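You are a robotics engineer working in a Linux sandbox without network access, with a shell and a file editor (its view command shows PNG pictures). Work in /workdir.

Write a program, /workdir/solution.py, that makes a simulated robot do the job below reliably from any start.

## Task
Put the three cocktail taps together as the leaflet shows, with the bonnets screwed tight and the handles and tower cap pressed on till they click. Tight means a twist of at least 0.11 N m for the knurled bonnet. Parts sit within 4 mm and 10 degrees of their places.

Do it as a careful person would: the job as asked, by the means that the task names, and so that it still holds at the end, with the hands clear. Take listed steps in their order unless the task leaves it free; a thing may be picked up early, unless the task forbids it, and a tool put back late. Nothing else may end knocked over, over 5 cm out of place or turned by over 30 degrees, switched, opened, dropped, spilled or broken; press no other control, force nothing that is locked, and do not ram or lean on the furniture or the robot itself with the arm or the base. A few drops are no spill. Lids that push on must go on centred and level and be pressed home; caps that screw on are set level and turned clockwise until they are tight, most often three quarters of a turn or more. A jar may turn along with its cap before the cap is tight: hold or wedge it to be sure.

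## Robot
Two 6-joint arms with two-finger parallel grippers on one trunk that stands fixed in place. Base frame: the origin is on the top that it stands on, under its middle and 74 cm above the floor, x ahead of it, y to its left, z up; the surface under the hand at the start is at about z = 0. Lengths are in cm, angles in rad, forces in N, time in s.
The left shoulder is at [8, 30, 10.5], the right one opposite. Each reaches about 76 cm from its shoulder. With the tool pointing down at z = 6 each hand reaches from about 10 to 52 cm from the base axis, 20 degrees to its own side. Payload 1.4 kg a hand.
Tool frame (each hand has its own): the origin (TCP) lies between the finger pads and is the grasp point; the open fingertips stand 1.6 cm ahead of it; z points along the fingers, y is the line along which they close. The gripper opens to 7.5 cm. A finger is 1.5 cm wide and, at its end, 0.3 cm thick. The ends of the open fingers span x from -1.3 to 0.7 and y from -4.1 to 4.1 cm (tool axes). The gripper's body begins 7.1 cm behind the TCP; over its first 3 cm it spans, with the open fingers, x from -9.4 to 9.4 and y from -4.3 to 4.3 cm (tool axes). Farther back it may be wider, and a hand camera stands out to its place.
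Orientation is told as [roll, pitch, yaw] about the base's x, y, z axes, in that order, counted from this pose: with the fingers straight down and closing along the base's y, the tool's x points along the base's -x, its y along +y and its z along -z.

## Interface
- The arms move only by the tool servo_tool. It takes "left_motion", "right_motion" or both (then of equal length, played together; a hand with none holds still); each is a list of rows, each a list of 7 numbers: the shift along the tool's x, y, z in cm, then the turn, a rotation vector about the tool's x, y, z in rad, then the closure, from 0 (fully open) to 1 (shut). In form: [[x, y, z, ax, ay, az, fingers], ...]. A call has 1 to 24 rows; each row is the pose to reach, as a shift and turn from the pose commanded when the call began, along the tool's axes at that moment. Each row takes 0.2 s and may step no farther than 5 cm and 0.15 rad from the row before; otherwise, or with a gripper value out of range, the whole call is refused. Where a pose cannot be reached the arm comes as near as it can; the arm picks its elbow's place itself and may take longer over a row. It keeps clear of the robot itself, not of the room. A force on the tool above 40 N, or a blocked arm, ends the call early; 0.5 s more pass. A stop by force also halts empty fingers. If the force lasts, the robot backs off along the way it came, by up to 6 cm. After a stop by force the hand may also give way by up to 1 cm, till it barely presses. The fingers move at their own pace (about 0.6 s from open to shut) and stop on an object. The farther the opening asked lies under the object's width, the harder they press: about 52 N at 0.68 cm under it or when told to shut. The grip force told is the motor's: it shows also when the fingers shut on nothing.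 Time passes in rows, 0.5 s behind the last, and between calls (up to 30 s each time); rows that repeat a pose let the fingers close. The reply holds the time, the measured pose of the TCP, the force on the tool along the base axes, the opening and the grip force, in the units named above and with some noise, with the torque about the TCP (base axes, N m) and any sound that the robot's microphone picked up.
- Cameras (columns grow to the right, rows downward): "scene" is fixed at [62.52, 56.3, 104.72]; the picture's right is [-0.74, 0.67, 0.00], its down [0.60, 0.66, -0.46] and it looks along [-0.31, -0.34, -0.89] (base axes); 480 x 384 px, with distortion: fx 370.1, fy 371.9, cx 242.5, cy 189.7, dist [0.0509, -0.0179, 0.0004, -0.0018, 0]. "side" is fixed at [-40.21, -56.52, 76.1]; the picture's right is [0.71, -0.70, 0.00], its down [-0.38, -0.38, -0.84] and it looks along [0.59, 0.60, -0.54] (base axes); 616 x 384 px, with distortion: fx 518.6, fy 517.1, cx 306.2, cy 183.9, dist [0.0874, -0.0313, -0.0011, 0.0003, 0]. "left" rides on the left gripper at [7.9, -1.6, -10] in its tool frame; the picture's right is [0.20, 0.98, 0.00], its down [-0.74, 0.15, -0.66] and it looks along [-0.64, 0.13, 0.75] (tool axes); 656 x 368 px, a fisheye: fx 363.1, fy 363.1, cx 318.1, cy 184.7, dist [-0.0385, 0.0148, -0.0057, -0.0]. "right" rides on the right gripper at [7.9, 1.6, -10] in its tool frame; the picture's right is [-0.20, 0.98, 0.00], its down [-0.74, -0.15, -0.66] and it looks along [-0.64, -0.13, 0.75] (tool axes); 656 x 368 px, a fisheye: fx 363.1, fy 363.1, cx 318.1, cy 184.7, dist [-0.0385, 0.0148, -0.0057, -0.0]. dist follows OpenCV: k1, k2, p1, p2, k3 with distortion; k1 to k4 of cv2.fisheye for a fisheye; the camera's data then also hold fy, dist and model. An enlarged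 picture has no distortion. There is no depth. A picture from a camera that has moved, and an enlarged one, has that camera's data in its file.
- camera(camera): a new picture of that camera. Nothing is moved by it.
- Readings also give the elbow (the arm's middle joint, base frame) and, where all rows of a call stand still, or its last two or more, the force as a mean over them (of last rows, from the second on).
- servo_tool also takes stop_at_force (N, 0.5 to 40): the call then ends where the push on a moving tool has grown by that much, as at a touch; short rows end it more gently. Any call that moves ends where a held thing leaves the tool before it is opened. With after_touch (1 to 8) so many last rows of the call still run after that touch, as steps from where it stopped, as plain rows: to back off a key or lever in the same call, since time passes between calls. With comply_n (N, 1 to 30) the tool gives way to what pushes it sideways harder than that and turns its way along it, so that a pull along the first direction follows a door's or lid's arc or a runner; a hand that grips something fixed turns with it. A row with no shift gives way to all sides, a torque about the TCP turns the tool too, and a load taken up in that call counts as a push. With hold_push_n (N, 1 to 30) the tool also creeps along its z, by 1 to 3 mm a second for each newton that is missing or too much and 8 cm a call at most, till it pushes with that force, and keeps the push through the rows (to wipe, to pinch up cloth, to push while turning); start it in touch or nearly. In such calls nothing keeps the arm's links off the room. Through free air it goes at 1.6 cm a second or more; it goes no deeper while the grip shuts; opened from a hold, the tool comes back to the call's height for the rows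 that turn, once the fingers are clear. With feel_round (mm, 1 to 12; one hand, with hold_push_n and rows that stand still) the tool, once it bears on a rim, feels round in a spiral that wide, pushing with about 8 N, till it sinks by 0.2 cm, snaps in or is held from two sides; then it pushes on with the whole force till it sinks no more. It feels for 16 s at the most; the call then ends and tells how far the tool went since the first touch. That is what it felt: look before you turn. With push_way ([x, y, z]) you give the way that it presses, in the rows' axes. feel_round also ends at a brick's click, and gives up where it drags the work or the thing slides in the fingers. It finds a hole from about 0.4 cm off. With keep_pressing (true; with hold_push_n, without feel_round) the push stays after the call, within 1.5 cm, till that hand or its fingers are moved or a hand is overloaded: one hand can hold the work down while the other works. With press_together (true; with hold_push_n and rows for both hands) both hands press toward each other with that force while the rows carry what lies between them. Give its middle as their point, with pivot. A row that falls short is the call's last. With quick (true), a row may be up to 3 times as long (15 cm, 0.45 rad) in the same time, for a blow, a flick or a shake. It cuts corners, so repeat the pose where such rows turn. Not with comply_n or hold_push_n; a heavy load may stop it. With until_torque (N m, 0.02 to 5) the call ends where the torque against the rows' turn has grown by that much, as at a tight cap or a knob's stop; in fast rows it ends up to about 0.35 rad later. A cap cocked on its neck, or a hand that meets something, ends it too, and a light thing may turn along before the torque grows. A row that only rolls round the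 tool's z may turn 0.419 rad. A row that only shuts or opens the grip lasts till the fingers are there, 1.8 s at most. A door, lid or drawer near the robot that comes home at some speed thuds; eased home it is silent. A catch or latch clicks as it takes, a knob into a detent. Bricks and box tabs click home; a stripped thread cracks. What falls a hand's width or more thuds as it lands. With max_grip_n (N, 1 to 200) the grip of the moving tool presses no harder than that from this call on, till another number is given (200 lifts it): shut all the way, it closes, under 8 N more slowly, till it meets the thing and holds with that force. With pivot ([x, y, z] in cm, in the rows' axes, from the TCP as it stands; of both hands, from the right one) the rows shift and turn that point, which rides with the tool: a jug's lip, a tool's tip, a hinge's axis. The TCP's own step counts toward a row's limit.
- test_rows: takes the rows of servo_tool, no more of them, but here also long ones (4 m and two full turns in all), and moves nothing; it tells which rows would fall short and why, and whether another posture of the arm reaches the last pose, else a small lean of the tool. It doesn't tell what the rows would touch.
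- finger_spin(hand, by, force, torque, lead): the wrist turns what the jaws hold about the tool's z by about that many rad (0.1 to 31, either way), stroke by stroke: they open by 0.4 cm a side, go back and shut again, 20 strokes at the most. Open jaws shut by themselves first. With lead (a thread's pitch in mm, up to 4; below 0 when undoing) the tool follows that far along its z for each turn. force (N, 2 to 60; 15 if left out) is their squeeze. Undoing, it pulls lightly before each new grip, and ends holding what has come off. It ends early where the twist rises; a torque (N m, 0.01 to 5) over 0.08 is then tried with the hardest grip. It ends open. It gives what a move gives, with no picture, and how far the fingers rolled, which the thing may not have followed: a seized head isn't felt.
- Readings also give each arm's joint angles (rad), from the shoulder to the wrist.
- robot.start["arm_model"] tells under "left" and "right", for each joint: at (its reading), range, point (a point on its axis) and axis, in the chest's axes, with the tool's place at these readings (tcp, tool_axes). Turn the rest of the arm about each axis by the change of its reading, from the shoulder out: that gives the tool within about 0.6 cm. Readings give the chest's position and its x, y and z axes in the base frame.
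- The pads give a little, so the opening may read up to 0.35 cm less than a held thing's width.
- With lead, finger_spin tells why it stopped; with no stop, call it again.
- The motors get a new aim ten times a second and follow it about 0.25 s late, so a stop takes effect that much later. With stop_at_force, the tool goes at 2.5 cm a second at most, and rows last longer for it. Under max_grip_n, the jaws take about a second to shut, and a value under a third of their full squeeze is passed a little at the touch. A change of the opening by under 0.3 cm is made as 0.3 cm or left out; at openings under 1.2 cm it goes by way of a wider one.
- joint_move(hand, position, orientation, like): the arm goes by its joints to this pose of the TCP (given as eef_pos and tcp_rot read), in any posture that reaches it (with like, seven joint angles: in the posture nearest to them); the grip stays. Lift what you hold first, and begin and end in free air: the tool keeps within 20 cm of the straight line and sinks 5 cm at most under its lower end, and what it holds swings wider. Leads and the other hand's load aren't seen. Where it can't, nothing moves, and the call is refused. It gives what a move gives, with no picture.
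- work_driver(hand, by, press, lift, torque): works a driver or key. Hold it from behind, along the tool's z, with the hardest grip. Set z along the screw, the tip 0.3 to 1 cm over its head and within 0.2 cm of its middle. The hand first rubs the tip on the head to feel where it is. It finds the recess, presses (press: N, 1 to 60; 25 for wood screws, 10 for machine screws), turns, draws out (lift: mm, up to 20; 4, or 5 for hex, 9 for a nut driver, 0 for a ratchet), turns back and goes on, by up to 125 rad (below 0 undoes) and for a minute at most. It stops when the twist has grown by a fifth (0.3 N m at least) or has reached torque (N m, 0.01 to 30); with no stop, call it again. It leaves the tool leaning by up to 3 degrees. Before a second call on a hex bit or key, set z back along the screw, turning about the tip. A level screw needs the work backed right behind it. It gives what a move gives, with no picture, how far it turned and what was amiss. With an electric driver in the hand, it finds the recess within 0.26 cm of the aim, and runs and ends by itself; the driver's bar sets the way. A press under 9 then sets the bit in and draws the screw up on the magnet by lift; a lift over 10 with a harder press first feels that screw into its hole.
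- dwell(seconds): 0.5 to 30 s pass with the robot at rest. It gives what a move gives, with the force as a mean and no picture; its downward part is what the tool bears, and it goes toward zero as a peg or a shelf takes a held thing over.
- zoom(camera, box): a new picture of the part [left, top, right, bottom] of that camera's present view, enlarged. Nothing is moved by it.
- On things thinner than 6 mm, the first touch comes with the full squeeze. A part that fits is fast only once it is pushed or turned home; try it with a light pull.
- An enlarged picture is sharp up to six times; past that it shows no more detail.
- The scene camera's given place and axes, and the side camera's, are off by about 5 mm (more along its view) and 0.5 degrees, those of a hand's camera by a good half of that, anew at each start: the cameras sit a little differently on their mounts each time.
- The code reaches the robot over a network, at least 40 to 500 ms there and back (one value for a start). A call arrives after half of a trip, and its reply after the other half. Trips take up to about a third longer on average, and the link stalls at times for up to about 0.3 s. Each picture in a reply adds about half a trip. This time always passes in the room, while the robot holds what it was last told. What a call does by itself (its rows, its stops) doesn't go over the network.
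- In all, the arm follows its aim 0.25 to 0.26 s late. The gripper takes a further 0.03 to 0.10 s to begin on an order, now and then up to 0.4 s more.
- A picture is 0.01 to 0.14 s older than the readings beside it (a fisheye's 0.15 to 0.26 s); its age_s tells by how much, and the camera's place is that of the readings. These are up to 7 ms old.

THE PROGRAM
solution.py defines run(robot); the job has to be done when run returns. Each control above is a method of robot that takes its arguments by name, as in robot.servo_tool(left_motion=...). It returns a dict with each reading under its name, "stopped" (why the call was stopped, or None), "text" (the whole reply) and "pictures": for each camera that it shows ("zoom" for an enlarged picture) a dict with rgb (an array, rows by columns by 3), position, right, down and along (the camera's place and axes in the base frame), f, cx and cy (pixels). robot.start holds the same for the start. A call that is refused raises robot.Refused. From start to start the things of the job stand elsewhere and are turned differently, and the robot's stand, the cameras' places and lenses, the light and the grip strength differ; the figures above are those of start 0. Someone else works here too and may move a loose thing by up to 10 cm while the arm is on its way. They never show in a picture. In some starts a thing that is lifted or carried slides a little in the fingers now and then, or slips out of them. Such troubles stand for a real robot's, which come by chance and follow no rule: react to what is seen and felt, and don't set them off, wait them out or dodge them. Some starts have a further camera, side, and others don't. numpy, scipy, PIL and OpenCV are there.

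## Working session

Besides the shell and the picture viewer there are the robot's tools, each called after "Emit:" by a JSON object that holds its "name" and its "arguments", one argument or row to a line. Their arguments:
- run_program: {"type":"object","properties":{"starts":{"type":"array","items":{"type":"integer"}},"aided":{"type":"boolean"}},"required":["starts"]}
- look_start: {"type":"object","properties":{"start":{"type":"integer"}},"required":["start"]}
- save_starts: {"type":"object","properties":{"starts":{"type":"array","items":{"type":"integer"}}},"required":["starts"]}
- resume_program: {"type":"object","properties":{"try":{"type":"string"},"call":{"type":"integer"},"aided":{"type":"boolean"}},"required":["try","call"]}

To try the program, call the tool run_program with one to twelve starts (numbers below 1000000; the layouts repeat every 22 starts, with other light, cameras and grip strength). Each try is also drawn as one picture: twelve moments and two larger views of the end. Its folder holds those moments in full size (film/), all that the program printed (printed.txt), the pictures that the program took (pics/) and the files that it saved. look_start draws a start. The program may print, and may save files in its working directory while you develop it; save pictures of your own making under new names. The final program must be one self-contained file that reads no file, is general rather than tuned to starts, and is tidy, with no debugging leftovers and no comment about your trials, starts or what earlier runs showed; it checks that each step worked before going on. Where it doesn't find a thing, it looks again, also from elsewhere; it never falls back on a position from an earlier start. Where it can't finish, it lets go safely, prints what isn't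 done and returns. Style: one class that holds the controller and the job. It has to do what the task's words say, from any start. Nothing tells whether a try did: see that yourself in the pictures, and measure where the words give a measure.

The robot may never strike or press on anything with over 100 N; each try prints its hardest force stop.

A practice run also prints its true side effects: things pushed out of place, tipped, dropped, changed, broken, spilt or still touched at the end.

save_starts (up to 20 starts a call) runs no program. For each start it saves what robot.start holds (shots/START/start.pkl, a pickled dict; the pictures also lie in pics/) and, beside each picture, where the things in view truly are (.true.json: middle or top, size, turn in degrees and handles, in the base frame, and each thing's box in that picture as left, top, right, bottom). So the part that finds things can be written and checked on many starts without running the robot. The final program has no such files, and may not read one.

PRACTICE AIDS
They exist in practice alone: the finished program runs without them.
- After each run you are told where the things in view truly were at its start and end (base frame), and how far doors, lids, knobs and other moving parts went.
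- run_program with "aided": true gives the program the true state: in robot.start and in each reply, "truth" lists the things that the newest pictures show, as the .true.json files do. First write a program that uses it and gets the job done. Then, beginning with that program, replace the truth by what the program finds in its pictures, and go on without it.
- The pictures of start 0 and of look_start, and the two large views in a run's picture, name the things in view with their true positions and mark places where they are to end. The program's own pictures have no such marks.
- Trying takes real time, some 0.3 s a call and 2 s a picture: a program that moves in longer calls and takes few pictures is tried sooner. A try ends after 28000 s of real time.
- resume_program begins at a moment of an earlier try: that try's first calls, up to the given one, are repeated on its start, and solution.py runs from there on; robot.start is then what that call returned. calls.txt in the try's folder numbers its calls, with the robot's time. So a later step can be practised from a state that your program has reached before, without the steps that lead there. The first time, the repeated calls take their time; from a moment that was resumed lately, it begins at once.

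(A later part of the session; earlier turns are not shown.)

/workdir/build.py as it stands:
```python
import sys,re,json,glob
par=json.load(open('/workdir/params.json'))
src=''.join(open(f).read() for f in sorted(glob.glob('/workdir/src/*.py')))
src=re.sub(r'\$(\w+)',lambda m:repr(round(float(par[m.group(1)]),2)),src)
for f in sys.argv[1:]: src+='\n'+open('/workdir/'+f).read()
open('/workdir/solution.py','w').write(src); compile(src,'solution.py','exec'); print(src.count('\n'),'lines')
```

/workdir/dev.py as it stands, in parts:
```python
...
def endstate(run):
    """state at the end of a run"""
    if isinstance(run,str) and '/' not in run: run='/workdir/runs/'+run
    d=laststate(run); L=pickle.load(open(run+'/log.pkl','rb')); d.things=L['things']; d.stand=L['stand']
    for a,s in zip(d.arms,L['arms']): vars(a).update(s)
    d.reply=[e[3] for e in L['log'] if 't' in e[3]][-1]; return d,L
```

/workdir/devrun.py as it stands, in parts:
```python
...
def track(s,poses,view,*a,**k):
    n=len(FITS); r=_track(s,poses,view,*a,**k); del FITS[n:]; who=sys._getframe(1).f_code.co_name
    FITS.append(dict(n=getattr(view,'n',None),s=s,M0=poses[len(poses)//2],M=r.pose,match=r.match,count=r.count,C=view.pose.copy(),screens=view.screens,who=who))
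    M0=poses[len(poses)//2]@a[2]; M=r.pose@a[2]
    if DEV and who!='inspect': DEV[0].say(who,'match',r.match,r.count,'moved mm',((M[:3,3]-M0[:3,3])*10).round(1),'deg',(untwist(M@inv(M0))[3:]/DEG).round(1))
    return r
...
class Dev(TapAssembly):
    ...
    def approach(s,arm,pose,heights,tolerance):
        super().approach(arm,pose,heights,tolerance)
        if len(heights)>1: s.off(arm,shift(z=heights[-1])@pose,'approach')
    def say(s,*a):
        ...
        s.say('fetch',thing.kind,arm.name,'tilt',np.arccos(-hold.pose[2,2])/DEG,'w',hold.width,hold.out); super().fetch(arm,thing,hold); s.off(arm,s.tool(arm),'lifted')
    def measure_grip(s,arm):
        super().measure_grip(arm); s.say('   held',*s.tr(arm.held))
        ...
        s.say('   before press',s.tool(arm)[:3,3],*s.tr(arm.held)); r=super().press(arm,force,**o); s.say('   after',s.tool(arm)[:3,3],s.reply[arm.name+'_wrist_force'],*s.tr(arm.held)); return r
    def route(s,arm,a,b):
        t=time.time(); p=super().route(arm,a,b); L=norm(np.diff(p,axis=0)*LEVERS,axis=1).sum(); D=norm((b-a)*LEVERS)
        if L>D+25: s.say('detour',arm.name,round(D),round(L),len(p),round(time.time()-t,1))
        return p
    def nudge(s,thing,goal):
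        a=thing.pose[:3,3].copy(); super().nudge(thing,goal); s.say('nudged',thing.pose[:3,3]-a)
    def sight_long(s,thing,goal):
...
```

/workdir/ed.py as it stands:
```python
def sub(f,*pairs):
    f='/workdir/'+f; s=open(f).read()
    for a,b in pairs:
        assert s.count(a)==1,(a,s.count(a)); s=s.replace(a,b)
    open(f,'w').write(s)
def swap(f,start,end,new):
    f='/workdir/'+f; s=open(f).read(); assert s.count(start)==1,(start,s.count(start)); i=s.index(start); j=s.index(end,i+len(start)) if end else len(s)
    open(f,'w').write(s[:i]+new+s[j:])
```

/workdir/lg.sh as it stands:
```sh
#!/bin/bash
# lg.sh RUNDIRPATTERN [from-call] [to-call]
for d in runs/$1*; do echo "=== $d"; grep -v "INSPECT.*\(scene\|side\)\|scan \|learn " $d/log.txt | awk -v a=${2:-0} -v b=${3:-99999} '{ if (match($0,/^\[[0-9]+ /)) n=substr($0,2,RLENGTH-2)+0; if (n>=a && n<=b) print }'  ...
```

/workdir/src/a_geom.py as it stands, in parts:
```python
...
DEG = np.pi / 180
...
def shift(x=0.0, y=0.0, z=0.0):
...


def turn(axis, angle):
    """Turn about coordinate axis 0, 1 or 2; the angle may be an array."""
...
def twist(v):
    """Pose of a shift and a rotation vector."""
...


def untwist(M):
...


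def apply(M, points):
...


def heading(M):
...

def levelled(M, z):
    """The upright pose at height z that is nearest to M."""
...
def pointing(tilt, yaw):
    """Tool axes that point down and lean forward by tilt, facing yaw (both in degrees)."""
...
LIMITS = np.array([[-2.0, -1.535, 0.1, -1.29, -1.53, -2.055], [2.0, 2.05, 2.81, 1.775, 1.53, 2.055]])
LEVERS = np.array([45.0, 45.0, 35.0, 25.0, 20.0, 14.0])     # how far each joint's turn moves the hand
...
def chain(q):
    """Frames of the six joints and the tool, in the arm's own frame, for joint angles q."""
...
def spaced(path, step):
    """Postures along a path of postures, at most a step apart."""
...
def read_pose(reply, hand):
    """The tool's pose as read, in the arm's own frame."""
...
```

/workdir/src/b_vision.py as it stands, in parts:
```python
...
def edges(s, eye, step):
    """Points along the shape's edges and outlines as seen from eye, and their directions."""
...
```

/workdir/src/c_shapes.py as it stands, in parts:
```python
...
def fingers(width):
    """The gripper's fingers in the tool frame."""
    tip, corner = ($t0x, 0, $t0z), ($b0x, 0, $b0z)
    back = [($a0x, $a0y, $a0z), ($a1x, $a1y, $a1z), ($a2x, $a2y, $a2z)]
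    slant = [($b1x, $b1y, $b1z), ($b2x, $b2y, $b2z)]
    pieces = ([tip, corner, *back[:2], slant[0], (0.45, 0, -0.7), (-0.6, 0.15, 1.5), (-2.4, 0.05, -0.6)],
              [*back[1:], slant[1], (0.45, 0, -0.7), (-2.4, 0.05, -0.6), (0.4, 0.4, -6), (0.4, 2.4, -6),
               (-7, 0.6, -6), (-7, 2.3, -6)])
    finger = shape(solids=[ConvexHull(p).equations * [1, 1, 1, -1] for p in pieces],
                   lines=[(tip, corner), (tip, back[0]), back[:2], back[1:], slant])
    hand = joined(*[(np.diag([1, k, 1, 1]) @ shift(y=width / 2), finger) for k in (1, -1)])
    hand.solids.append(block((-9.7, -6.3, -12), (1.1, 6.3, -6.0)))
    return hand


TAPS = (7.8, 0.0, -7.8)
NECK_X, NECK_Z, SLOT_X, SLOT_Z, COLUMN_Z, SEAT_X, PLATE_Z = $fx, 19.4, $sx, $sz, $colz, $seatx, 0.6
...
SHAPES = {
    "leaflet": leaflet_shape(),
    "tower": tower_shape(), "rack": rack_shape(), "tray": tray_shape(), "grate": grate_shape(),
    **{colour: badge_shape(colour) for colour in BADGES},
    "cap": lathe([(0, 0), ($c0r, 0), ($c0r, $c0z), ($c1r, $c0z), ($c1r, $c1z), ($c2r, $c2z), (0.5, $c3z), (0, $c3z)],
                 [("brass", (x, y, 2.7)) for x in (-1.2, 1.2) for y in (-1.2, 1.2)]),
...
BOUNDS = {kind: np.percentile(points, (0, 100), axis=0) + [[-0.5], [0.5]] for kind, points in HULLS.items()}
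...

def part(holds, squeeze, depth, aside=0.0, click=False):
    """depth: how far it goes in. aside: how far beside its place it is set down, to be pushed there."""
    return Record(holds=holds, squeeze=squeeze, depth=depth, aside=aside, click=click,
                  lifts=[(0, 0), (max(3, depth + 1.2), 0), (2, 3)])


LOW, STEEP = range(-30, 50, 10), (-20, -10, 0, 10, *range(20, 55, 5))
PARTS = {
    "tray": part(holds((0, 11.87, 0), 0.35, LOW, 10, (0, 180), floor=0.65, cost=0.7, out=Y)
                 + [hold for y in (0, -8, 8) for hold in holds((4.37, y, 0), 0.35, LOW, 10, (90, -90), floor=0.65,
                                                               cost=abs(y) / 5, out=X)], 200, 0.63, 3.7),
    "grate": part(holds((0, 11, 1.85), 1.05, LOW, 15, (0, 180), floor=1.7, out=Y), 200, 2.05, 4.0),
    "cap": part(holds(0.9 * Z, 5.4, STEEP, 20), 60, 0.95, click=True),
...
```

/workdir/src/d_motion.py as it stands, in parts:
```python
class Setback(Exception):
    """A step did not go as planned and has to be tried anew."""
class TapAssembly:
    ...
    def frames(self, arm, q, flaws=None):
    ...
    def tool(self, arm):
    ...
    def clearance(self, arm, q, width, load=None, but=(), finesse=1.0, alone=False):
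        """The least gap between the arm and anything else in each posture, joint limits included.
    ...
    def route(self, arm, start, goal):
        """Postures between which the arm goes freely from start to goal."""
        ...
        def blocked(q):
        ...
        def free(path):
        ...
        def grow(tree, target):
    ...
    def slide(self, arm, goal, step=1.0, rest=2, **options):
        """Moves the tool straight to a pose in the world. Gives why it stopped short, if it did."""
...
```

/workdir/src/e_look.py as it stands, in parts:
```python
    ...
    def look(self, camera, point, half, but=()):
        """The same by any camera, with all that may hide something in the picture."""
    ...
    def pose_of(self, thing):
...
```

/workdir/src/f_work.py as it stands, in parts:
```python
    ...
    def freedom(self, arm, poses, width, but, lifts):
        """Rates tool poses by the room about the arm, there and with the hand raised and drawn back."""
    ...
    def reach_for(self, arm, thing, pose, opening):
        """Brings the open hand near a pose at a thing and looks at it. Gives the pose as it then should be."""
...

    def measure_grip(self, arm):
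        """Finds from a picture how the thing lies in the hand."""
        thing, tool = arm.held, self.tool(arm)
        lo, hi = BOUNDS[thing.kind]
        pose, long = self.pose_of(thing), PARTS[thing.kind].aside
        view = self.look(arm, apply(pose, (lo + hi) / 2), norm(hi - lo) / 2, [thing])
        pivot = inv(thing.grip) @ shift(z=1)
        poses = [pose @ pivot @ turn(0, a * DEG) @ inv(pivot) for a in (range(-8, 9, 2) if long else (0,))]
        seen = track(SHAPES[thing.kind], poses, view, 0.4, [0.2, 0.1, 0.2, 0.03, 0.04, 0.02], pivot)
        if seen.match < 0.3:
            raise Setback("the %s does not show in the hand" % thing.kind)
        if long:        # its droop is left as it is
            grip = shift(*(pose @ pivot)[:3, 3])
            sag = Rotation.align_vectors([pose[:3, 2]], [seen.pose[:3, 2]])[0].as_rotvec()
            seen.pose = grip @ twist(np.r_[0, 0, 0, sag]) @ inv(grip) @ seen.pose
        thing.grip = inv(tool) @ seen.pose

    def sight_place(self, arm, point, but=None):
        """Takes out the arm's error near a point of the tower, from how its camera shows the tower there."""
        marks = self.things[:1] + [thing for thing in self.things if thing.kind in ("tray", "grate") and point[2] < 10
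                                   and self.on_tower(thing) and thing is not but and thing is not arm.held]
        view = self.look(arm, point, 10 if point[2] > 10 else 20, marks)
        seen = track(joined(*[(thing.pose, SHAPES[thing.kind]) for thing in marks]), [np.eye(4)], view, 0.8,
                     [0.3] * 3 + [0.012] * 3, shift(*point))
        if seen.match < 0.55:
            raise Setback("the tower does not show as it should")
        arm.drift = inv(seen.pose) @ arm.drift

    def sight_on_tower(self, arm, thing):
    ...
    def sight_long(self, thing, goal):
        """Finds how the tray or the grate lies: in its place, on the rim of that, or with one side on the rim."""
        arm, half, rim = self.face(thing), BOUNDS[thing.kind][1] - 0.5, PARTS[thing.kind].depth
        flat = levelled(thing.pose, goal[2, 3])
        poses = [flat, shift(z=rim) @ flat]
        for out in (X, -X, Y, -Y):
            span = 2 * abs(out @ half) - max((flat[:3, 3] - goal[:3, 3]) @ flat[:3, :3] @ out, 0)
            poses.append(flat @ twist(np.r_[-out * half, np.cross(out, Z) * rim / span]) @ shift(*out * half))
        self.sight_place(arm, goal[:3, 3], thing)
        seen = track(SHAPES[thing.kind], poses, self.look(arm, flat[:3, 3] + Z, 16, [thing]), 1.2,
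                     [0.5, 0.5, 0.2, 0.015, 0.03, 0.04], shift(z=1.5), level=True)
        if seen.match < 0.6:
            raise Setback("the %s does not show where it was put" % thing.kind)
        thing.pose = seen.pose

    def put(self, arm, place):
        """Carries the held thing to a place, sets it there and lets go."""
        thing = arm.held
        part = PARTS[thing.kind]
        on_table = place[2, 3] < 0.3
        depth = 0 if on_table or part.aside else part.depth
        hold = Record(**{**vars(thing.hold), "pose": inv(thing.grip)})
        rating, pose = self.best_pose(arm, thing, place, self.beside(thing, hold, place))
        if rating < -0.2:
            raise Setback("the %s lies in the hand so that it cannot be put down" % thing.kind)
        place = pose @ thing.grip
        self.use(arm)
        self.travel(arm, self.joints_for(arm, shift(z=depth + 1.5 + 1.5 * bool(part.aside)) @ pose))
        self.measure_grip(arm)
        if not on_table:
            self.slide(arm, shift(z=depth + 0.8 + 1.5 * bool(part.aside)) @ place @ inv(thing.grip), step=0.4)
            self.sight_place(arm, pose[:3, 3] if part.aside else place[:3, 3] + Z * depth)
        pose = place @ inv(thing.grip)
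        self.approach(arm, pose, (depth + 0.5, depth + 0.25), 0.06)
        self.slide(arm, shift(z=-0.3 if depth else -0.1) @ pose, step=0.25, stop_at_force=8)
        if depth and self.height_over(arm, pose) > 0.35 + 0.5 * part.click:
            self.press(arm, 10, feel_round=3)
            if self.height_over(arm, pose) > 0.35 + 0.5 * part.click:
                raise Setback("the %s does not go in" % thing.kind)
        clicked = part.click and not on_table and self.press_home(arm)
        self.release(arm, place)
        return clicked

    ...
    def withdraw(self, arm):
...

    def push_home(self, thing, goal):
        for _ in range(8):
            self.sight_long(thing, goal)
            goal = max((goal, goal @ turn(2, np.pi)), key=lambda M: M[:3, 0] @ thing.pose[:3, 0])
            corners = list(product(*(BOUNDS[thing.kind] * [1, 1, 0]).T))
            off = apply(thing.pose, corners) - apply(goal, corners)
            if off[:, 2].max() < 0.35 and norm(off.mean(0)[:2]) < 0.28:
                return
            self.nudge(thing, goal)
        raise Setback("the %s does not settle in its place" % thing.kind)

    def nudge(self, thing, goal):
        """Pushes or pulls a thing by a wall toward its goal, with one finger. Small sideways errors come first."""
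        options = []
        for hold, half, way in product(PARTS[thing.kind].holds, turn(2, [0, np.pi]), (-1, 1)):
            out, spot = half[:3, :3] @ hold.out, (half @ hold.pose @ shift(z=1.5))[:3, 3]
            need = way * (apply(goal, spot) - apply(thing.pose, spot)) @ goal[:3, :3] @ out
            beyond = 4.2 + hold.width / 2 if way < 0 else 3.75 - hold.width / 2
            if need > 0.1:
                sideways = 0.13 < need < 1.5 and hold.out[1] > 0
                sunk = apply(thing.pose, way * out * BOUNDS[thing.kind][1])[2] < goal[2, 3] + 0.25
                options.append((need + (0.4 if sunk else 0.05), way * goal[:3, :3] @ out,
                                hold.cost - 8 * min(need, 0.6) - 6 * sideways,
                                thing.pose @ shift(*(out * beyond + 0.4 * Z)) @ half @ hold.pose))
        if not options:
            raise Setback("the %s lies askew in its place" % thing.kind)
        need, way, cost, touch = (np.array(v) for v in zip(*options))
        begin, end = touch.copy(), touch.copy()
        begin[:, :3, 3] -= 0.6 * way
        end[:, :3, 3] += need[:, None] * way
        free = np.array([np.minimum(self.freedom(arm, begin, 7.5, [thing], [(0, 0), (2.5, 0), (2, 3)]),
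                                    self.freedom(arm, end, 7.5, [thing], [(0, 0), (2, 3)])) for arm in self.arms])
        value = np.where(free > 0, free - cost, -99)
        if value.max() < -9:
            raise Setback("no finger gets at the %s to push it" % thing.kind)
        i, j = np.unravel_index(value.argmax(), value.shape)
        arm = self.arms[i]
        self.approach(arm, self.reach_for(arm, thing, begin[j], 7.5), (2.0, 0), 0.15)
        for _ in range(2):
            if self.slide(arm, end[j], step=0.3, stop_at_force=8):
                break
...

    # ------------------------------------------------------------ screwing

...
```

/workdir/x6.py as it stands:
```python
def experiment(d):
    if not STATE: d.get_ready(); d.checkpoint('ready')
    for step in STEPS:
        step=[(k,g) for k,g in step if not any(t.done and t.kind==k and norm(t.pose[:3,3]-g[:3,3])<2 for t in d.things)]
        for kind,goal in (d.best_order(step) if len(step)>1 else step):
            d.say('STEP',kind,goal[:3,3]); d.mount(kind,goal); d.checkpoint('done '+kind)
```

```bash
cd /workdir; cat > t7.py <<'EOF'
from dev import *
d,L=endstate('023_start6'); arm=d.arms[0]
for a in d.arms: a.barred=[]
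a=np.array([0.55,-0.1,1.96,1.12,-0.13,-0.7]); b=np.array([-1.02,-0.13,1.92,1.17,0.1,0.53])
q=spaced([a,b],4); print(d.clearance(arm,q,arm.width,arm.held)); print(d.clearance(arm,q,arm.width)); print(d.clearance(arm,q,arm.width,arm.held,but=d.things[:1]))
F=d.frames(arm,q)[6]@arm.held.grip; print(np.c_[F[:,:3,3],np.arctan2(F[:,1,0],F[:,0,0])/DEG])
print(d.stand@shift(6,30)[:,3], [(t.kind,t.pose[:3,3].round()) for t in d.things if t.kind in('grate','cap','leaflet')])
EOF
python3 t7.py
```

```text
[ 2.583  2.298  1.386  1.432  1.481  1.531  1.258  0.047  1.702 -0.649 -1.44  -1.533 -3.136 -3.069 -1.483 -1.719 -1.342 -0.98   0.711  2.207]
[ 3.337  3.438  2.908  2.379  2.359  2.324  2.414  2.646  1.776 -0.649 -1.44  -1.533 -3.136 -3.069 -1.483 -1.719 -1.342 -0.98   0.711  2.207]
[2.583 2.298 1.386 1.432 1.481 1.531 1.258 0.047 1.702 1.787 0.351 1.617 2.329 3.428 3.645 3.736 3.831 3.932 4.039 4.144]
[[ -16.969   32.721    2.612  -18.038]
 [ -15.97    31.543    2.728  -26.518]
 [ -15.03    30.297    2.838  -35.002]
 [ -14.154   28.98     2.944  -43.492]
 [ -13.346   27.59     3.045  -51.985]
 [ -12.614   26.125    3.141  -60.482]
 [ -11.965   24.584    3.232  -68.981]
 [ -11.409   22.968    3.319  -77.483]
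 [ -10.956   21.278    3.401  -85.987]
 [ -10.617   19.517    3.479  -94.491]
 [ -10.404   17.689    3.553 -102.997]
 [ -10.33    15.803    3.624 -111.503]
 [ -10.407   13.866    3.691 -120.009]
 [ -10.645   11.89     3.755 -128.515]
 [ -11.057    9.888    3.816 -137.02 ]
 [ -11.652    7.876    3.876 -145.524]
 [ -12.439    5.873    3.934 -154.026]
 [ -13.423    3.896    3.992 -162.525]
 [ -14.61     1.968    4.05  -171.022]
 [ -16.001    0.11     4.108 -179.515]]
[-32.589  18.353   0.      1.   ] [('leaflet', array([15., 31.,  0.])), ('grate', array([-2., 31.,  0.])), ('cap', array([ 9., 25.,  0.]))]
```

```bash
cd /workdir; cat > e1.py <<'EOF'
from ed import *
sub('src/d_motion.py',('''        vias = start + self.random.random((600, 1)) * (goal - start) \\
            + self.random.normal(size=(600, 6)) * self.random.uniform(0.05, 0.6, (600, 1))
        vias = vias[~blocked(vias)]
        vias = vias[norm((vias[:, None] - ends) * LEVERS, axis=2).sum(1).argsort()]
        path = next((path for via in vias[::3] if free(path := np.array([start, via, goal]))), None)
        trees = [[start]], [[goal]]
        for n in range(3 * len(vias) if path is None else 0):
            ours, theirs = trees[n % 2], trees[1 - n % 2]
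            grow(ours, vias[n // 3] + self.random.normal(size=6) * 0.2)
''','''        vias = start + self.random.random((2000, 1)) * (goal - start) \\
            + self.random.normal(size=(2000, 6)) * np.minimum(np.linspace(0.1, 4, 2000), 0.8)[:, None]
        near = vias[:250][~blocked(vias[:250])]
        near = near[norm((near[:, None] - ends) * LEVERS, axis=2).sum(1).argsort()]
        path = next((path for via in near if free(path := np.array([start, via, goal]))), None)
        trees = [[start]], [[goal]]
        for n, via in enumerate(vias[150:] if path is None else ()):
            ours, theirs = trees[n % 2], trees[1 - n % 2]
            grow(ours, np.clip(via, *LIMITS))
'''))
EOF
python3 e1.py; cat > t7.py <<'EOF'
from dev import *
d,L=endstate('023_start6'); arm=d.arms[0]
for a in d.arms: a.barred=[]
a=np.array([0.55,-0.1,1.96,1.12,-0.13,-0.7]); b=np.array([-1.02,-0.13,1.92,1.17,0.1,0.53])
for i in range(6):
    t=time.time(); p=np.array(d.route(arm,a,b)); print(len(p),norm(np.diff(p,axis=0)*LEVERS,axis=1).sum(),norm((b-a)*LEVERS),time.time()-t,chain(p)[6][:,2,3].max())
EOF
python3 t7.py; python3 build.py devrun.py x6.py
```

```text
40 129.1664391667198 72.90031481413507 1.1751034259796143 40.60377543224358
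85 162.25011881301984 72.90031481413507 11.707408666610718 42.803392194937075
53 128.1853154495858 72.90031481413507 5.8437745571136475 37.63381238528508
57 164.52362446597573 72.90031481413507 5.859495162963867 45.78326638940841
74 144.81182058044016 72.90031481413507 6.124508619308472 45.51880098694074
58 140.29221054055054 72.90031481413507 4.492266654968262 31.545349640407732
1657 lines
```

Emit:
{"name": "run_program", "arguments": {
  "starts": [6,0],
  "aided": true
}}

```text
start 6: the program ran to its end; ended at 217 s after 131 calls; force stops 0; side effects: none; picture: runs/024_start6/film.png
truly, at the start (base frame, cm): drip tray middle [22.4, 43.2, 1.1], turned -107.0 degrees; drip grate middle [37.2, 42.0, 1.6], turned -97.0 degrees; negroni badge middle [40.6, -21.6, 4.7], turned -99.0 degrees; valve lever middle [36.5, -13.9, 2.8], turned -99.0 degrees; nylon bush middle [29.1, -11.8, 0.5], turned -92.0 degrees; spritz badge middle [39.5, -28.5, 4.7], turned -99.0 degrees; valve lever middle [35.4, -20.8, 2.8], turned -99.0 degrees; nylon bush middle [12.0, -11.4, 0.5], turned -74.0 degrees; mojito badge middle [41.7, -14.7, 4.7], turned -99.0 degrees; valve lever middle [34.4, -27.7, 2.8], turned -99.0 degrees; nylon bush middle [24.8, -26.9, 0.5], turned -80.0 degrees; tower cap middle [48.1, 35.6, 1.5], turned -78.0 degrees; knurled bonnet middle [15.3, -6.5, 1.1], turned -101.0 degrees; tap handle middle [46.8, -15.5, 5.5], turned -99.0 degrees; knurled bonnet middle [17.1, -24.2, 1.1], turned -96.0 degrees; tap handle middle [45.7, -22.4, 5.5], turned -99.0 degrees
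truly, at the end (base frame, cm): drip tray middle [25.5, 11.3, 2.4], turned 104.0 degrees; drip grate middle [37.2, 42.0, 1.6], turned -97.0 degrees; negroni badge middle [40.6, -21.6, 4.7], turned -99.0 degrees; valve lever middle [36.5, -13.9, 2.8], turned -99.0 degrees; nylon bush middle [29.1, -11.8, 0.5], turned -92.0 degrees; spritz badge middle [39.5, -28.5, 4.7], turned -99.0 degrees; valve lever middle [35.4, -20.8, 2.8], turned -99.0 degrees; nylon bush middle [12.0, -11.4, 0.5], turned -74.0 degrees; mojito badge middle [41.7, -14.7, 4.7], turned -99.0 degrees; valve lever middle [34.4, -27.7, 2.8], turned -99.0 degrees; nylon bush middle [24.8, -26.9, 0.5], turned -80.0 degrees; tower cap middle [48.1, 35.6, 1.5], turned -78.0 degrees; knurled bonnet middle [15.3, -6.5, 1.1], turned -101.0 degrees; tap handle middle [46.8, -15.5, 5.5], turned -99.0 degrees; knurled bonnet middle [17.1, -24.2, 1.1], turned -96.0 degrees; tap handle middle [45.7, -22.4, 5.5], turned -99.0 degrees
 1528, in mount
    self.push_home(thing, goal)
    ~~~~~~~~~~~~~~^^^^^^^^^^^^^
  File "solution.py", line 1398, in push_home
    self.sight_long(thing, goal)
    ~~~~~~~~~~~~~~~^^^^^^^^^^^^^
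  File "solution.py", line 1620, in sight_long
    super().sight_long(thing,goal); s.say('SEEN',thing.kind,thing.pose[:3,3],'up',thing.pose[:2,2]/DEG,'yaw',heading(thing.pose)/DEG,*s.tr(thing))
    ~~~~~~~~~~~~~~~~~~^^^^^^^^^^^^
  File "solution.py", line 1337, in sight_long
    raise Setback("the %s does not show where it was put" % thing.kind)
<run_path>.Setback: the tray does not show where it was put

calls 131 real 227

start 0: the program ran to its end; ended at 235 s after 124 calls; force stops 0; side effects: none; picture: runs/024_start0/film.png
truly, at the start (base frame, cm): drip tray middle [20.8, 38.8, 1.1], turned -96.0 degrees; drip grate middle [36.8, 38.4, 1.6], turned -93.0 degrees; negroni badge middle [45.1, -16.4, 4.7], turned -86.0 degrees; valve lever middle [39.4, -9.7, 2.8], turned -86.0 degrees; nylon bush middle [10.6, 6.1, 0.5], turned -78.0 degrees; spritz badge middle [45.5, -23.3, 4.7], turned -86.0 degrees; valve lever middle [39.9, -16.7, 2.8], turned -86.0 degrees; nylon bush middle [11.7, -4.3, 0.5], turned -94.0 degrees; mojito badge middle [44.6, -9.4, 4.7], turned -86.0 degrees; valve lever middle [40.4, -23.7, 2.8], turned -86.0 degrees; nylon bush middle [13.5, -18.1, 0.5], turned -116.0 degrees; tower cap middle [47.0, 30.5, 1.5], turned -90.0 degrees; knurled bonnet middle [30.3, -15.0, 1.1], turned -70.0 degrees; tap handle middle [49.8, -9.0, 5.5], turned -86.0 degrees; knurled bonnet middle [15.4, -22.5, 1.1], turned -93.0 degrees; tap handle middle [50.3, -16.0, 5.5], turned -86.0 degrees
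truly, at the end (base frame, cm): drip tray middle [26.6, 10.4, 2.4], turned 99.0 degrees; drip grate middle [36.8, 38.4, 1.6], turned -93.0 degrees; negroni badge middle [45.1, -16.4, 4.7], turned -86.0 degrees; valve lever middle [39.4, -9.7, 2.8], turned -86.0 degrees; nylon bush middle [10.6, 6.1, 0.5], turned -78.0 degrees; spritz badge middle [45.5, -23.3, 4.7], turned -86.0 degrees; valve lever middle [39.9, -16.7, 2.8], turned -86.0 degrees; nylon bush middle [11.7, -4.3, 0.5], turned -94.0 degrees; mojito badge middle [44.6, -9.4, 4.7], turned -86.0 degrees; valve lever middle [40.4, -23.7, 2.8], turned -86.0 degrees; nylon bush middle [13.5, -18.1, 0.5], turned -116.0 degrees; tower cap middle [47.0, 30.5, 1.5], turned -90.0 degrees; knurled bonnet middle [30.3, -15.0, 1.1], turned -70.0 degrees; tap handle middle [49.8, -9.0, 5.5], turned -86.0 degrees; knurled bonnet middle [15.4, -22.5, 1.1], turned -93.0 degrees; tap handle middle [50.3, -16.0, 5.5], turned -86.0 degrees
 1528, in mount
    self.push_home(thing, goal)
    ~~~~~~~~~~~~~~^^^^^^^^^^^^^
  File "solution.py", line 1398, in push_home
    self.sight_long(thing, goal)
    ~~~~~~~~~~~~~~~^^^^^^^^^^^^^
  File "solution.py", line 1620, in sight_long
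    super().sight_long(thing,goal); s.say('SEEN',thing.kind,thing.pose[:3,3],'up',thing.pose[:2,2]/DEG,'yaw',heading(thing.pose)/DEG,*s.tr(thing))
    ~~~~~~~~~~~~~~~~~~^^^^^^^^^^^^
  File "solution.py", line 1337, in sight_long
    raise Setback("the %s does not show where it was put" % thing.kind)
<run_path>.Setback: the tray does not show where it was put

calls 124 real 231
```

```bash
cd /workdir; W=170 ./lg.sh 024 | sed -n '/STEP/,/Traceback/p' | grep -v "^ \|sight_long m"; python3 show.py r024_start6 c4 w450 84-131
```

```text
[57 85s] STEP tray [-12.1 0. 0.6]
[57 85s] fetch tray left tilt 10.0 w 0.35 [1. 0. 0.]
[61 94s] INSPECT tray left sure match 0.78 paint 0.0 share 0.79 n 205 at [-18.8 28.48 -0.1 ] -6.14
[64 100s] approach off mm [0.4 0.2 -0.6] deg [-0. 0.2 0. ] F [-0.5, 0.2, 1.0] T [-0.04, 0.0, -0.01] w 2.51 0.1
[66 104s] lifted off mm [0. 0. 0.] deg [0. -0. -0.] F [0.5, 0.7, -3.7] T [-0.04, -0.14, 0.0] w 0.28 52.1
[66 104s] detour left 70 148 55 6.1
[69 119s] measure_grip match 0.8 148 moved mm [0.4 -0. 1.4] deg [0.1 0.8 -0. ]
[69 119s] held true [23.5, 10.7, 5.7] [4.5, 6.8] 90.0 1
[71 121s] sight_place match 0.82 106 moved mm [-1. -0.6 0.3] deg [-0.1 -0.1 -0.2]
[75 126s] approach off mm [0.2 0.4 -0.4] deg [-0. -0.1 -0. ] F [-0.9, 0.8, -2.4] T [0.0, 0.15, 0.0] w 0.28 52.2
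[76 128s] release off mm [0.6 0.4 0.3] deg [0.1 -0.2 -0. ] F [-1.1, 2.0, 0.9] T [-0.09, 0.04, -0.03] w 0.28 52.4
[76 128s] true [23.5, 10.6, 2.4] [1.3, 3.5] 90.0 0
[81 136s] sight_place match 0.85 199 moved mm [-1.1 -0.8 0.2] deg [0.1 0.1 -0.1]
[82 136s] SEEN tray [-15.24 0.15 1.03] up [5.85 -0.11] yaw 179.31 true [24.1, 10.6, 2.2] [0.6, 3.9] 89.0 7
[86 149s] sight_place match 0.79 256 moved mm [-4.4 -2.9 -1.1] deg [0.1 0.4 -0.1]
[88 154s] approach off mm [1.3 0.5 -0.4] deg [-0.1 -0.2 0.2] F [0.6, -1.1, 1.4] T [-0.06, -0.02, 0.03] w 7.5 0.0
[92 160s] nudged [0. -0.15 0. ]
[96 172s] sight_place match 0.84 271 moved mm [-0.8 -1.6 -0.5] deg [0.1 0.1 -0.1]
[97 172s] SEEN tray [-15.3 0.18 1.08] up [5.84 0.12] yaw 179.21 true [24.1, 10.6, 2.2] [0.6, 3.9] 89.0 7
[101 185s] sight_place match 0.8 247 moved mm [-4.4 -2.4 -1.3] deg [-0. 0.6 0.3]
[103 189s] approach off mm [0.7 0.3 -0.4] deg [-0.1 -0. 0.2] F [0.3, 1.2, 0.8] T [-0.05, 0.0, 0.01] w 7.5 0.1
[107 196s] nudged [0. -0.18 0. ]
[110 203s] sight_place match 0.83 314 moved mm [1.9 -0.2 0.1] deg [0.2 0.2 -0.2]
[111 203s] SEEN tray [-15.32 0.01 1.09] up [5.66 -0.14] yaw 179.33 true [24.1, 10.6, 2.2] [0.6, 3.9] 89.0 7
[115 216s] sight_place match 0.83 178 moved mm [-0.8 -0.1 -0.4] deg [-0.1 -0. -0.2]
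[117 220s] approach off mm [-0.4 -0.1 0. ] deg [-0.1 -0.2 0.2] F [0.7, -0.9, 0.7] T [-0.01, 0.02, 0.0] w 7.45 0.1
[121 229s] nudged [3.22 -0. 0. ]
[123 234s] sight_place match 0.74 474 moved mm [2.3 0.2 -0.5] deg [0.1 0.1 0.2]
[124 234s] Traceback (most recent call last):
<run_path>.Setback: the tray does not show where it was put

=== runs/024_start6
[67 83s] checkpoint ready 102
[67 83s] STEP tray [-12.1 0. 0.6]
[67 83s] fetch tray left tilt 10.0 w 0.35 [1. 0. 0.]
[71 92s] INSPECT tray left sure match 0.76 paint 0.0 share 0.8 n 206 at [-16.99 33.23 -0.22] -16.89
[75 99s] approach off mm [0.2 0.3 -0. ] deg [0.1 -0.1 -0.1] F [-1.1, 0.0, -0.4] T [0.02, 0.0, 0.04] w 2.6 0.0
[77 102s] lifted off mm [0. 0. 0.] deg [-0. 0. -0.] F [0.1, 0.3, -3.6] T [0.03, -0.08, 0.0] w 0.27 51.0
[77 102s] detour left 73 139 52 5.9
[80 118s] measure_grip match 0.79 161 moved mm [3.4 -0. -9.2] deg [-1. -6.3 -0.1]
[80 118s] held true [23.3, 10.8, 5.8] [4.6, 6.9] 90.0 1
[82 120s] sight_place match 0.76 113 moved mm [-0.5 -1.6 -0. ] deg [-0.1 -0.2 -0.2]
[85 124s] approach off mm [-0.2 0.3 -0.6] deg [-0.2 -0.1 -0.1] F [0.0, 1.0, -2.4] T [-0.02, 0.12, 0.0] w 0.27 50.8
[86 126s] release off mm [0.3 0.1 -0.8] deg [0.4 -0.1 -0.1] F [0.8, -0.7, -1.5] T [0.02, 0.15, -0.01] w 0.27 51.1
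[86 126s] true [23.2, 10.8, 3.4] [2.3, 4.5] 90.0 0
[91 134s] sight_place match 0.83 231 moved mm [-1.1 -1.8 0.4] deg [0.1 0.2 -0. ]
[92 134s] SEEN tray [-16.06 0.42 1.17] up [-1.22 0.17] yaw 179.79 true [23.2, 10.8, 2.4] [1.3, 3.5] 90.0 0
[96 147s] sight_place match 0.74 253 moved mm [2.5 -4.1 0.2] deg [-0. -0.1 -0.2]
[100 154s] approach off mm [0.1 -0. 0.1] deg [0.2 -0.1 0.1] F [1.5, 2.8, -0.5] T [0.03, 0.01, 0.03] w 7.5 0.0
[104 160s] nudged [0. -0.42 0. ]
[108 174s] sight_place match 0.69 326 moved mm [0.4 -2.7 1.1] deg [-0.2 -0.1 -0.1]
[109 174s] SEEN tray [-16.1 -0.18 1. ] up [6.93 0.48] yaw 178.96 true [23.3, 10.4, 2.3] [0.6, 4.0] 89.0 8
[111 179s] sight_place match 0.76 283 moved mm [0.9 -1.7 -0.1] deg [-0.1 0.4 0.3]
[113 183s] approach off mm [-0.3 0.7 0.1] deg [-0. -0.2 0.5] F [-0.2, -1.6, 1.1] T [0.06, -0.05, 0.02] w 7.5 0.2
[117 189s] nudged [0. 0.18 0. ]
[119 193s] sight_place match 0.76 326 moved mm [0.1 -1.2 -0.4] deg [-0.4 0.2 0.2]
[120 193s] SEEN tray [-16.1 -0.1 1.15] up [6.79 -0.15] yaw 179.53 true [23.3, 10.5, 2.3] [0.6, 4.0] 89.0 8
[122 198s] sight_place match 0.81 170 moved mm [-2.2 -1.9 -1.1] deg [-0.3 0. -0.2]
[124 202s] approach off mm [-0.7 0.2 0.6] deg [0. 0.2 -0. ] F [0.3, -0.5, 0.8] T [0.0, 0.04, -0.04] w 7.5 0.1
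[128 211s] nudged [4. -0. 0.]
[130 216s] sight_place match 0.65 395 moved mm [1.2 -0.7 -0.9] deg [0.1 0.1 0.4]
[131 216s] Traceback (most recent call last):
<run_path>.Setback: the tray does not show where it was put
```

```bash
cd /workdir; cat > tl.py <<'EOF'
from dev import *
run=glob.glob('runs/'+sys.argv[1]+'*')[0]; d,L=endstate(run); a,b=map(int,sys.argv[2:4])
for e in L['log']:
    if a<=e[0]<=b and e[1]=='servo_tool':
        h='left' if 'left_motion' in e[2] else 'right'; arm=next(x for x in d.arms if x.name==h); arm.drift=np.eye(4); arm.read=read_pose(e[3],h); T=d.tool(arm)
        print(e[0],h,len(e[2][h+'_motion']),T[:3,3].round(2),'z',T[:3,2].round(2),'y',T[:3,1].round(2),e[3][h+'_wrist_force'],e[3][h+'_width'],(e[3]['stopped'] or '')[:30])
EOF
python3 tl.py 024_start0 114 121;python3 tl.py 024_start6 121 128; python3 tl.py 023_start0 99 104; python3 show.py r024_start0 c3 w600 86 115 124
```

```text
114 left 3 [-24.13  -8.61   9.56] z [-0.1   0.17 -0.98] y [ 0.99 -0.02 -0.1 ] [-0.5, 1.9, -0.6] 7.45 
116 left 8 [-24.52  -7.93   6.47] z [-0.1   0.18 -0.98] y [ 0.99 -0.02 -0.11] [0.8, -3.0, -0.2] 7.45 
117 left 6 [-24.57  -8.08   4.54] z [-0.09  0.17 -0.98] y [ 1.   -0.01 -0.09] [0.7, -0.9, 0.7] 7.45 
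118 left 17 [-20.4   -8.21   4.55] z [-0.09  0.17 -0.98] y [ 1.   -0.01 -0.09] [-1.0, 2.8, -0.1] 7.45 
119 left 3 [-20.32  -8.06   4.56] z [-0.09  0.18 -0.98] y [ 1.   -0.01 -0.1 ] [-2.1, 1.9, -0.3] 7.45 
120 left 3 [-20.53  -7.99   4.49] z [-0.1   0.18 -0.98] y [ 0.99 -0.02 -0.1 ] [-0.2, -2.3, 0.6] 7.45 
121 left 7 [-20.29  -8.52   9.37] z [-0.1   0.18 -0.98] y [ 0.99 -0.02 -0.1 ] [0.0, 0.2, -0.8] 7.45 
121 left 16 [-24.82  -8.57   9.67] z [-0.12  0.17 -0.98] y [ 0.99  0.01 -0.12] [-0.9, 3.1, -1.0] 7.5 
123 left 8 [-25.39  -8.45   6.74] z [-0.12  0.17 -0.98] y [ 0.99 -0.01 -0.12] [-0.1, 0.1, 0.3] 7.5 
124 left 6 [-25.43  -8.36   4.74] z [-0.12  0.17 -0.98] y [ 0.99 -0.01 -0.12] [0.3, -0.5, 0.8] 7.5 
125 left 19 [-20.58  -8.44   4.62] z [-0.12  0.16 -0.98] y [ 0.99 -0.01 -0.12] [-3.6, 2.5, 0.7] 7.5 
126 left 3 [-20.34  -8.49   4.65] z [-0.12  0.17 -0.98] y [ 0.99 -0.01 -0.12] [-1.9, 2.4, -0.3] 7.5 
127 left 3 [-20.5   -8.43   4.58] z [-0.12  0.17 -0.98] y [ 0.99 -0.01 -0.12] [0.0, -1.8, 0.8] 7.5 
128 left 7 [-20.22  -9.02   9.35] z [-0.12  0.17 -0.98] y [ 0.99 -0.02 -0.12] [0.4, -0.5, 0.0] 7.5 
99 right 8 [-23.91  -0.32   6.67] z [-0.1   0.34 -0.93] y [-0.99  0.    0.11] [-1.0, -0.6, 1.4] 7.5 
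100 right 6 [-24.12  -0.23   4.77] z [-0.1   0.35 -0.93] y [-0.99  0.01  0.11] [0.3, -0.2, -0.1] 7.5 
101 right 14 [-20.79  -0.1    4.8 ] z [-0.11  0.36 -0.93] y [-0.99  0.01  0.12] [-0.1, 1.1, 1.7] 7.5 
102 right 3 [-20.59  -0.23   4.82] z [-0.11  0.35 -0.93] y [-0.99  0.01  0.12] [-2.1, -3.0, -0.5] 7.5 
103 right 3 [-20.78  -0.18   4.84] z [-0.11  0.35 -0.93] y [-0.99  0.    0.12] [0.9, 1.2, -0.5] 7.5 
104 right 7 [-20.57  -1.21   9.38] z [-0.11  0.35 -0.93] y [-0.99  0.01  0.12] [-0.6, -0.7, -1.3] 7.5 
```

View /workdir/view/a.png

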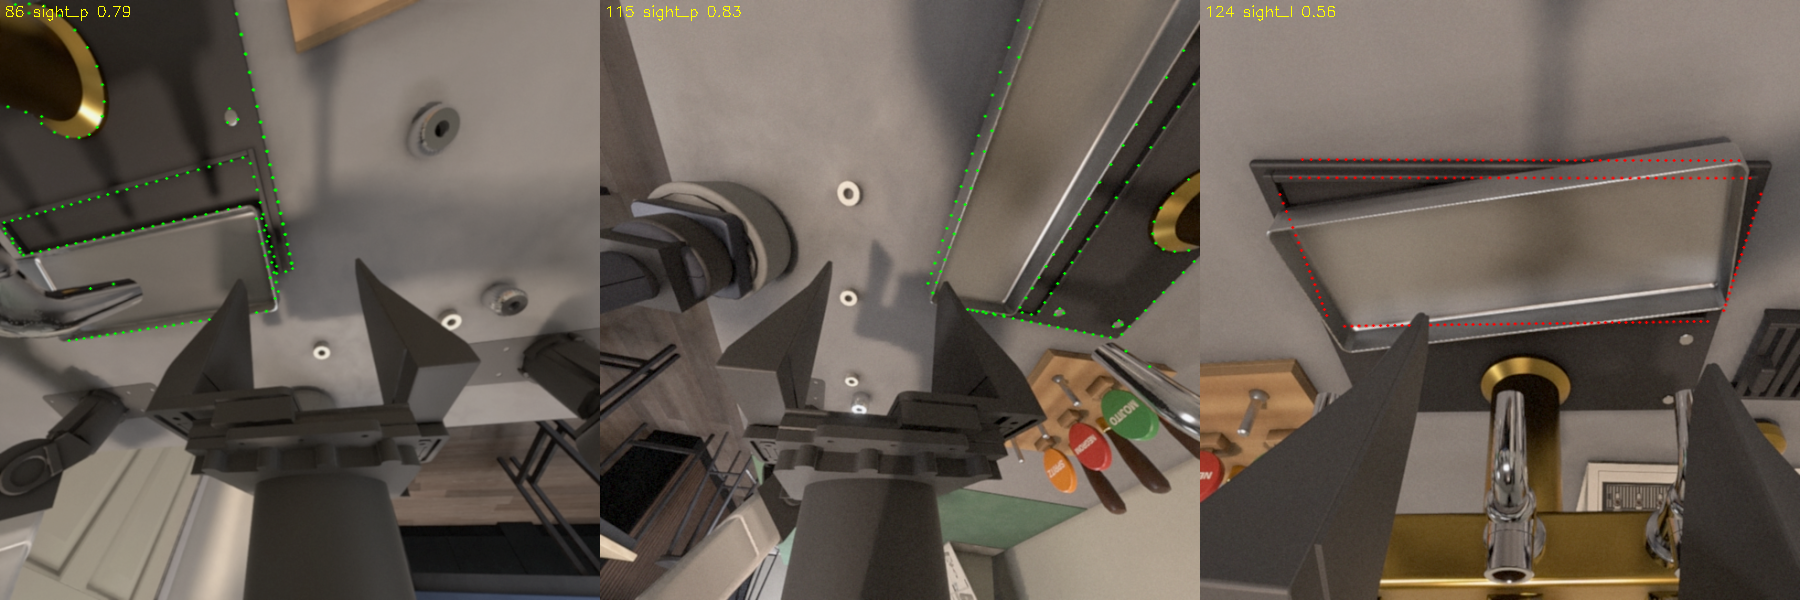

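```bash
cd /workdir; cat > e1.py <<'EOF'
from ed import *
swap('src/f_work.py','    def push_home(','    # ------------------------------------------------------------ screwing','''    def push_home(self, thing, goal):
        """Prods the tray or the grate till it sinks into its place. Where it lies beside that, it is lined up first."""
        part = PARTS[thing.kind]
        half = BOUNDS[thing.kind][1] - 0.5
        for _ in range(10):
            self.sight_long(thing, goal)
            goal = max((goal, goal @ turn(2, np.pi)), key=lambda M: M[:3, 0] @ thing.pose[:3, 0])
            error = untwist(inv(levelled(thing.pose, 0)) @ levelled(goal, 0))[[0, 1, 5]] * [1, 1, GYRATION]
            height, slopes = thing.pose[2, 3] - goal[2, 3], thing.pose[2, :2] * half[:2]
            if height + np.abs(slopes).sum() < 0.4 and norm(error[:2]) < 0.28:
                return
            lateral = error * (np.abs(error) < max(np.abs(error[:2]).max(), 1.5))
            if height - np.abs(slopes).sum() > 0.3 and norm(lateral) > 0.12:
                error = lateral
            error[:2] -= 0.3 * np.clip(2 * slopes / part.depth, -1, 1)
            self.nudge(thing, error)
        raise Setback("the %s does not settle in its place" % thing.kind)

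    def nudge(self, thing, error):
        """Pushes a flat thing at that of its faces which takes out most of an error (x, y, turn * GYRATION)."""
        faces = PARTS[thing.kind].faces
        effects = np.array([np.r_[way[:2], np.cross(spot, way)[2] / GYRATION] for spot, way in faces])
        gains = effects @ error / norm(effects, axis=1)
        best = Record(value=-99)
        for i in np.argsort(-gains):
            worth = 12 * gains[i] / gains.max()
            if gains[i] > 0.4 * gains.max() and worth + 3 > best.value:
                prod = self.prod(thing, *faces[i], effects[i] @ error)
                prod.value, prod.effect = prod.value + worth, effects[i] * gains[i] / norm(effects[i])
                best = max(best, prod, key=lambda prod: prod.value)
        if best.value < 0:
            raise Setback("no finger gets at the %s to push it" % thing.kind)
        arm = best.arm
        self.approach(arm, self.reach_for(arm, thing, best.begin, 0), (2.0, 0), 0.15)
        for _ in range(2):
            if self.slide(arm, best.end, step=0.3, stop_at_force=8):
                break
        self.slide(arm, shift(*-0.3 * best.way) @ self.tool(arm))
        self.withdraw(arm)
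        thing.pose = thing.pose @ shift(*best.effect[:2]) @ turn(2, best.effect[2] / GYRATION)

    def prod(self, thing, spot, way, far):
        """The best arm and tool poses for the shut fingers to push a spot of a thing's face so far."""
        spot, way = apply(thing.pose, spot), levelled(thing.pose, 0)[:3, :3] @ way
        tilt, yaw, roll = np.mgrid[-20:60:10, 0:360:15, -30:31:15].reshape(3, -1)
        begin = pointing(tilt, yaw) @ turn(0, roll * DEG)
        skin = FINGERTIPS @ np.swapaxes(begin[:, :3, :3], 1, 2)
        lowest = skin[..., 2].min(1)
        ahead = np.where(skin[..., 2] < lowest[:, None] + 1.05, skin @ way, -9)
        touch = skin[np.arange(len(skin)), ahead.argmax(1)]
        begin[:, :3, 3] = spot - 0.6 * way - np.c_[touch[:, :2], lowest]
        end = shift(*(0.6 + far) * way) @ begin
        free = np.array([np.minimum(self.freedom(arm, begin, 0, [], [(0, 0), (2.5, 0), (2, 3)]),
                                    self.freedom(arm, end, 0, [thing], [(0, 0), (2, 3)])) for arm in self.arms])
        value = np.where(free > 0, free - (touch[:, 2] - lowest) - (np.abs(tilt - 15) + np.abs(roll)) / 60, -99)
        i, j = np.unravel_index(value.argmax(), value.shape)
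        return Record(value=value.max(), arm=self.arms[i], begin=begin[j], end=end[j], way=way)

''')
swap('src/f_work.py','    def measure_grip(','    def sight_place(','''    def measure_grip(self, arm):
        """Finds from a picture how a small thing lies in the hand."""
        thing, tool = arm.held, self.tool(arm)
        lo, hi = BOUNDS[thing.kind]
        pose = self.pose_of(thing)
        view = self.look(arm, apply(pose, (lo + hi) / 2), norm(hi - lo) / 2, [thing])
        seen = track(SHAPES[thing.kind], [pose], view, 0.4, [0.2, 0.1, 0.2, 0.03, 0.04, 0.02], inv(thing.grip) @ shift(z=1))
        if seen.match < 0.3:
            raise Setback("the %s does not show in the hand" % thing.kind)
        thing.grip = inv(tool) @ seen.pose

''')
sub('src/f_work.py',("        self.measure_grip(arm)\n","        if not part.aside:\n            self.measure_grip(arm)\n"),
("shift(z=-0.3 if depth else -0.1) @ pose","shift(z=-0.3 if depth or part.aside else -0.1) @ pose"),
('''        if seen.match < 0.55:
            raise Setback("the tower does not show as it should")
        arm.drift = inv(seen.pose) @ arm.drift
''','''        if seen.match > 0.55:
            arm.drift = inv(seen.pose) @ arm.drift
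        elif point[2] > 10:
            raise Setback("the tower does not show as it should")
'''),
('''        flat = levelled(thing.pose, goal[2, 3])
        poses = [flat, shift(z=rim) @ flat]
        for out in (X, -X, Y, -Y):
            span = 2 * abs(out @ half) - max((flat[:3, 3] - goal[:3, 3]) @ flat[:3, :3] @ out, 0)
            poses.append(flat @ twist(np.r_[-out * half, np.cross(out, Z) * rim / span]) @ shift(*out * half))
''','''        flat = levelled(thing.pose, goal[2, 3])
        poses = [flat] + [shift(z=rim) @ flat @ turn(2, a * DEG) for a in range(-12, 13, 3)]
        for out, a in product((X, -X, Y, -Y), (-3, 0, 3)):
            span = 2 * abs(out @ half) - max((flat[:3, 3] - goal[:3, 3]) @ flat[:3, :3] @ out, 0)
            poses.append(flat @ turn(2, a * DEG) @ twist(np.r_[-out * half, np.cross(out, Z) * rim / span])
                         @ shift(*out * half))
'''),("16, [thing]), 1.2,","16, [thing]), 1.5,"))
sub('src/c_shapes.py',('''def part(holds, squeeze, depth, aside=0.0, click=False):
    """depth: how far it goes in. aside: how far beside its place it is set down, to be pushed there."""
    return Record(holds=holds, squeeze=squeeze, depth=depth, aside=aside, click=click,
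''','''def faces(spots, normal, thickness):
    """Where a wall, and its like at the other side of a thing, can be pushed: (spot, way)."""
    return [(np.multiply(spot, (k, k, 1)) - way * thickness / 2, way)
            for spot in spots for k in (1, -1) for way in (normal, -normal)]


def part(holds, squeeze, depth, aside=0.0, faces=(), click=False):
    """depth: how far it goes in. aside: how far beside its place it is set down, to be pushed there."""
    return Record(holds=holds, squeeze=squeeze, depth=depth, aside=aside, faces=faces, click=click,
'''),
("200, 0.63, 3.7),","200, 0.63, 3.7,\n                 faces([(4.35, y, 1.15) for y in (0, -3, 3, -9, 9)], X, 0.3) + faces([(0, 11.85, 1.15)], Y, 0.3)),"),
("200, 2.05, 4.0),","200, 2.05, 4.0,\n                  faces([(0, 11, 2.1)], Y, 1.04) + faces([(0, 11, 2.1)], X, 2.4)),"),
('''TAPS = (7.8''','''FINGERTIPS = edges(fingers(0), Z, 0.15)[0]
TAPS = (7.8'''),
('''LOW, STEEP =''','''GYRATION = 7.0      # how far from their middle the friction of the tray and the grate acts
LOW, STEEP ='''),
("back[:2], back[1:], slant])","back[:2], back[1:], slant])"))
sub('devrun.py',("""        a=thing.pose[:3,3].copy(); super().nudge(thing,goal); s.say('nudged',thing.pose[:3,3]-a)""","""        a=thing.pose.copy(); s.say('nudge',goal); super().nudge(thing,goal); s.say('nudged',(thing.pose-a)[:3,3],heading(inv(a)@thing.pose)/DEG)"""),
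("def route(s","""def reach_for(s,arm,thing,pose,opening):
        if opening==0: s.say('  prod',arm.name,apply(pose,1.5*Z),'z',pose[:3,2])
        return super().reach_for(arm,thing,pose,opening)
    def route(s"""))
EOF
python3 e1.py; python3 build.py devrun.py x6.py
cat > t7.py <<'EOF'
from dev import *
d,L=endstate('024_start6'); t=next(t for t in d.things if t.kind=='tray'); t.pose=shift(-15.8,0,1.1)@turn(1,.12)
print(FINGERTIPS.shape)
for f in PARTS['tray'].faces[:4]+PARTS['tray'].faces[-4:]:
    t0=time.time(); p=d.prod(t,*f,3.9 if f[1][0]>0 else .3); print(f,p.value,p.arm.name,p.begin[:3,3],p.begin[:3,2],round(time.time()-t0,1))
EOF
python3 t7.py
```

```text
1680 lines
(162, 3)
(array([4.2 , 0.  , 1.15]), array([1., 0., 0.])) -99.0 left [-14.56    0.363   3.134] [-0.296  0.5   -0.814] 1.0
(array([4.5 , 0.  , 1.15]), array([-1., -0., -0.])) -99.0 left [-9.545 -0.515  3.098] [-0.296  0.5   -0.814] 0.7
(array([-4.5 , -0.  ,  1.15]), array([1., 0., 0.])) 2.3524106872457424 left [-21.592  -0.615   4.285] [ 0.293  0.095 -0.951] 0.7
(array([-4.2 ,  0.  ,  1.15]), array([-1., -0., -0.])) 1.9573440605772685 left [-18.907  -0.588   4.328] [ 0.259 -0.    -0.966] 0.8
(array([ 0.  , 11.7 ,  1.15]), array([0., 1., 0.])) 1.9318959995104996 left [-16.445  10.316   3.823] [ 0.296  0.171 -0.94 ] 0.7
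(array([ 0.  , 12.  ,  1.15]), array([-0., -1., -0.])) 2.639284769378505 left [-15.955  13.441   3.826] [ 0.224 -0.129 -0.966] 0.7
(array([ -0.  , -12.  ,   1.15]), array([0., 1., 0.])) 2.76885105473578 left [-16.162 -13.337   3.826] [ 0.25   0.067 -0.966] 0.8
(array([  0.  , -11.7 ,   1.15]), array([-0., -1., -0.])) 2.181759515665188 right [-16.445 -10.316   3.823] [ 0.296 -0.171 -0.94 ] 0.7
```

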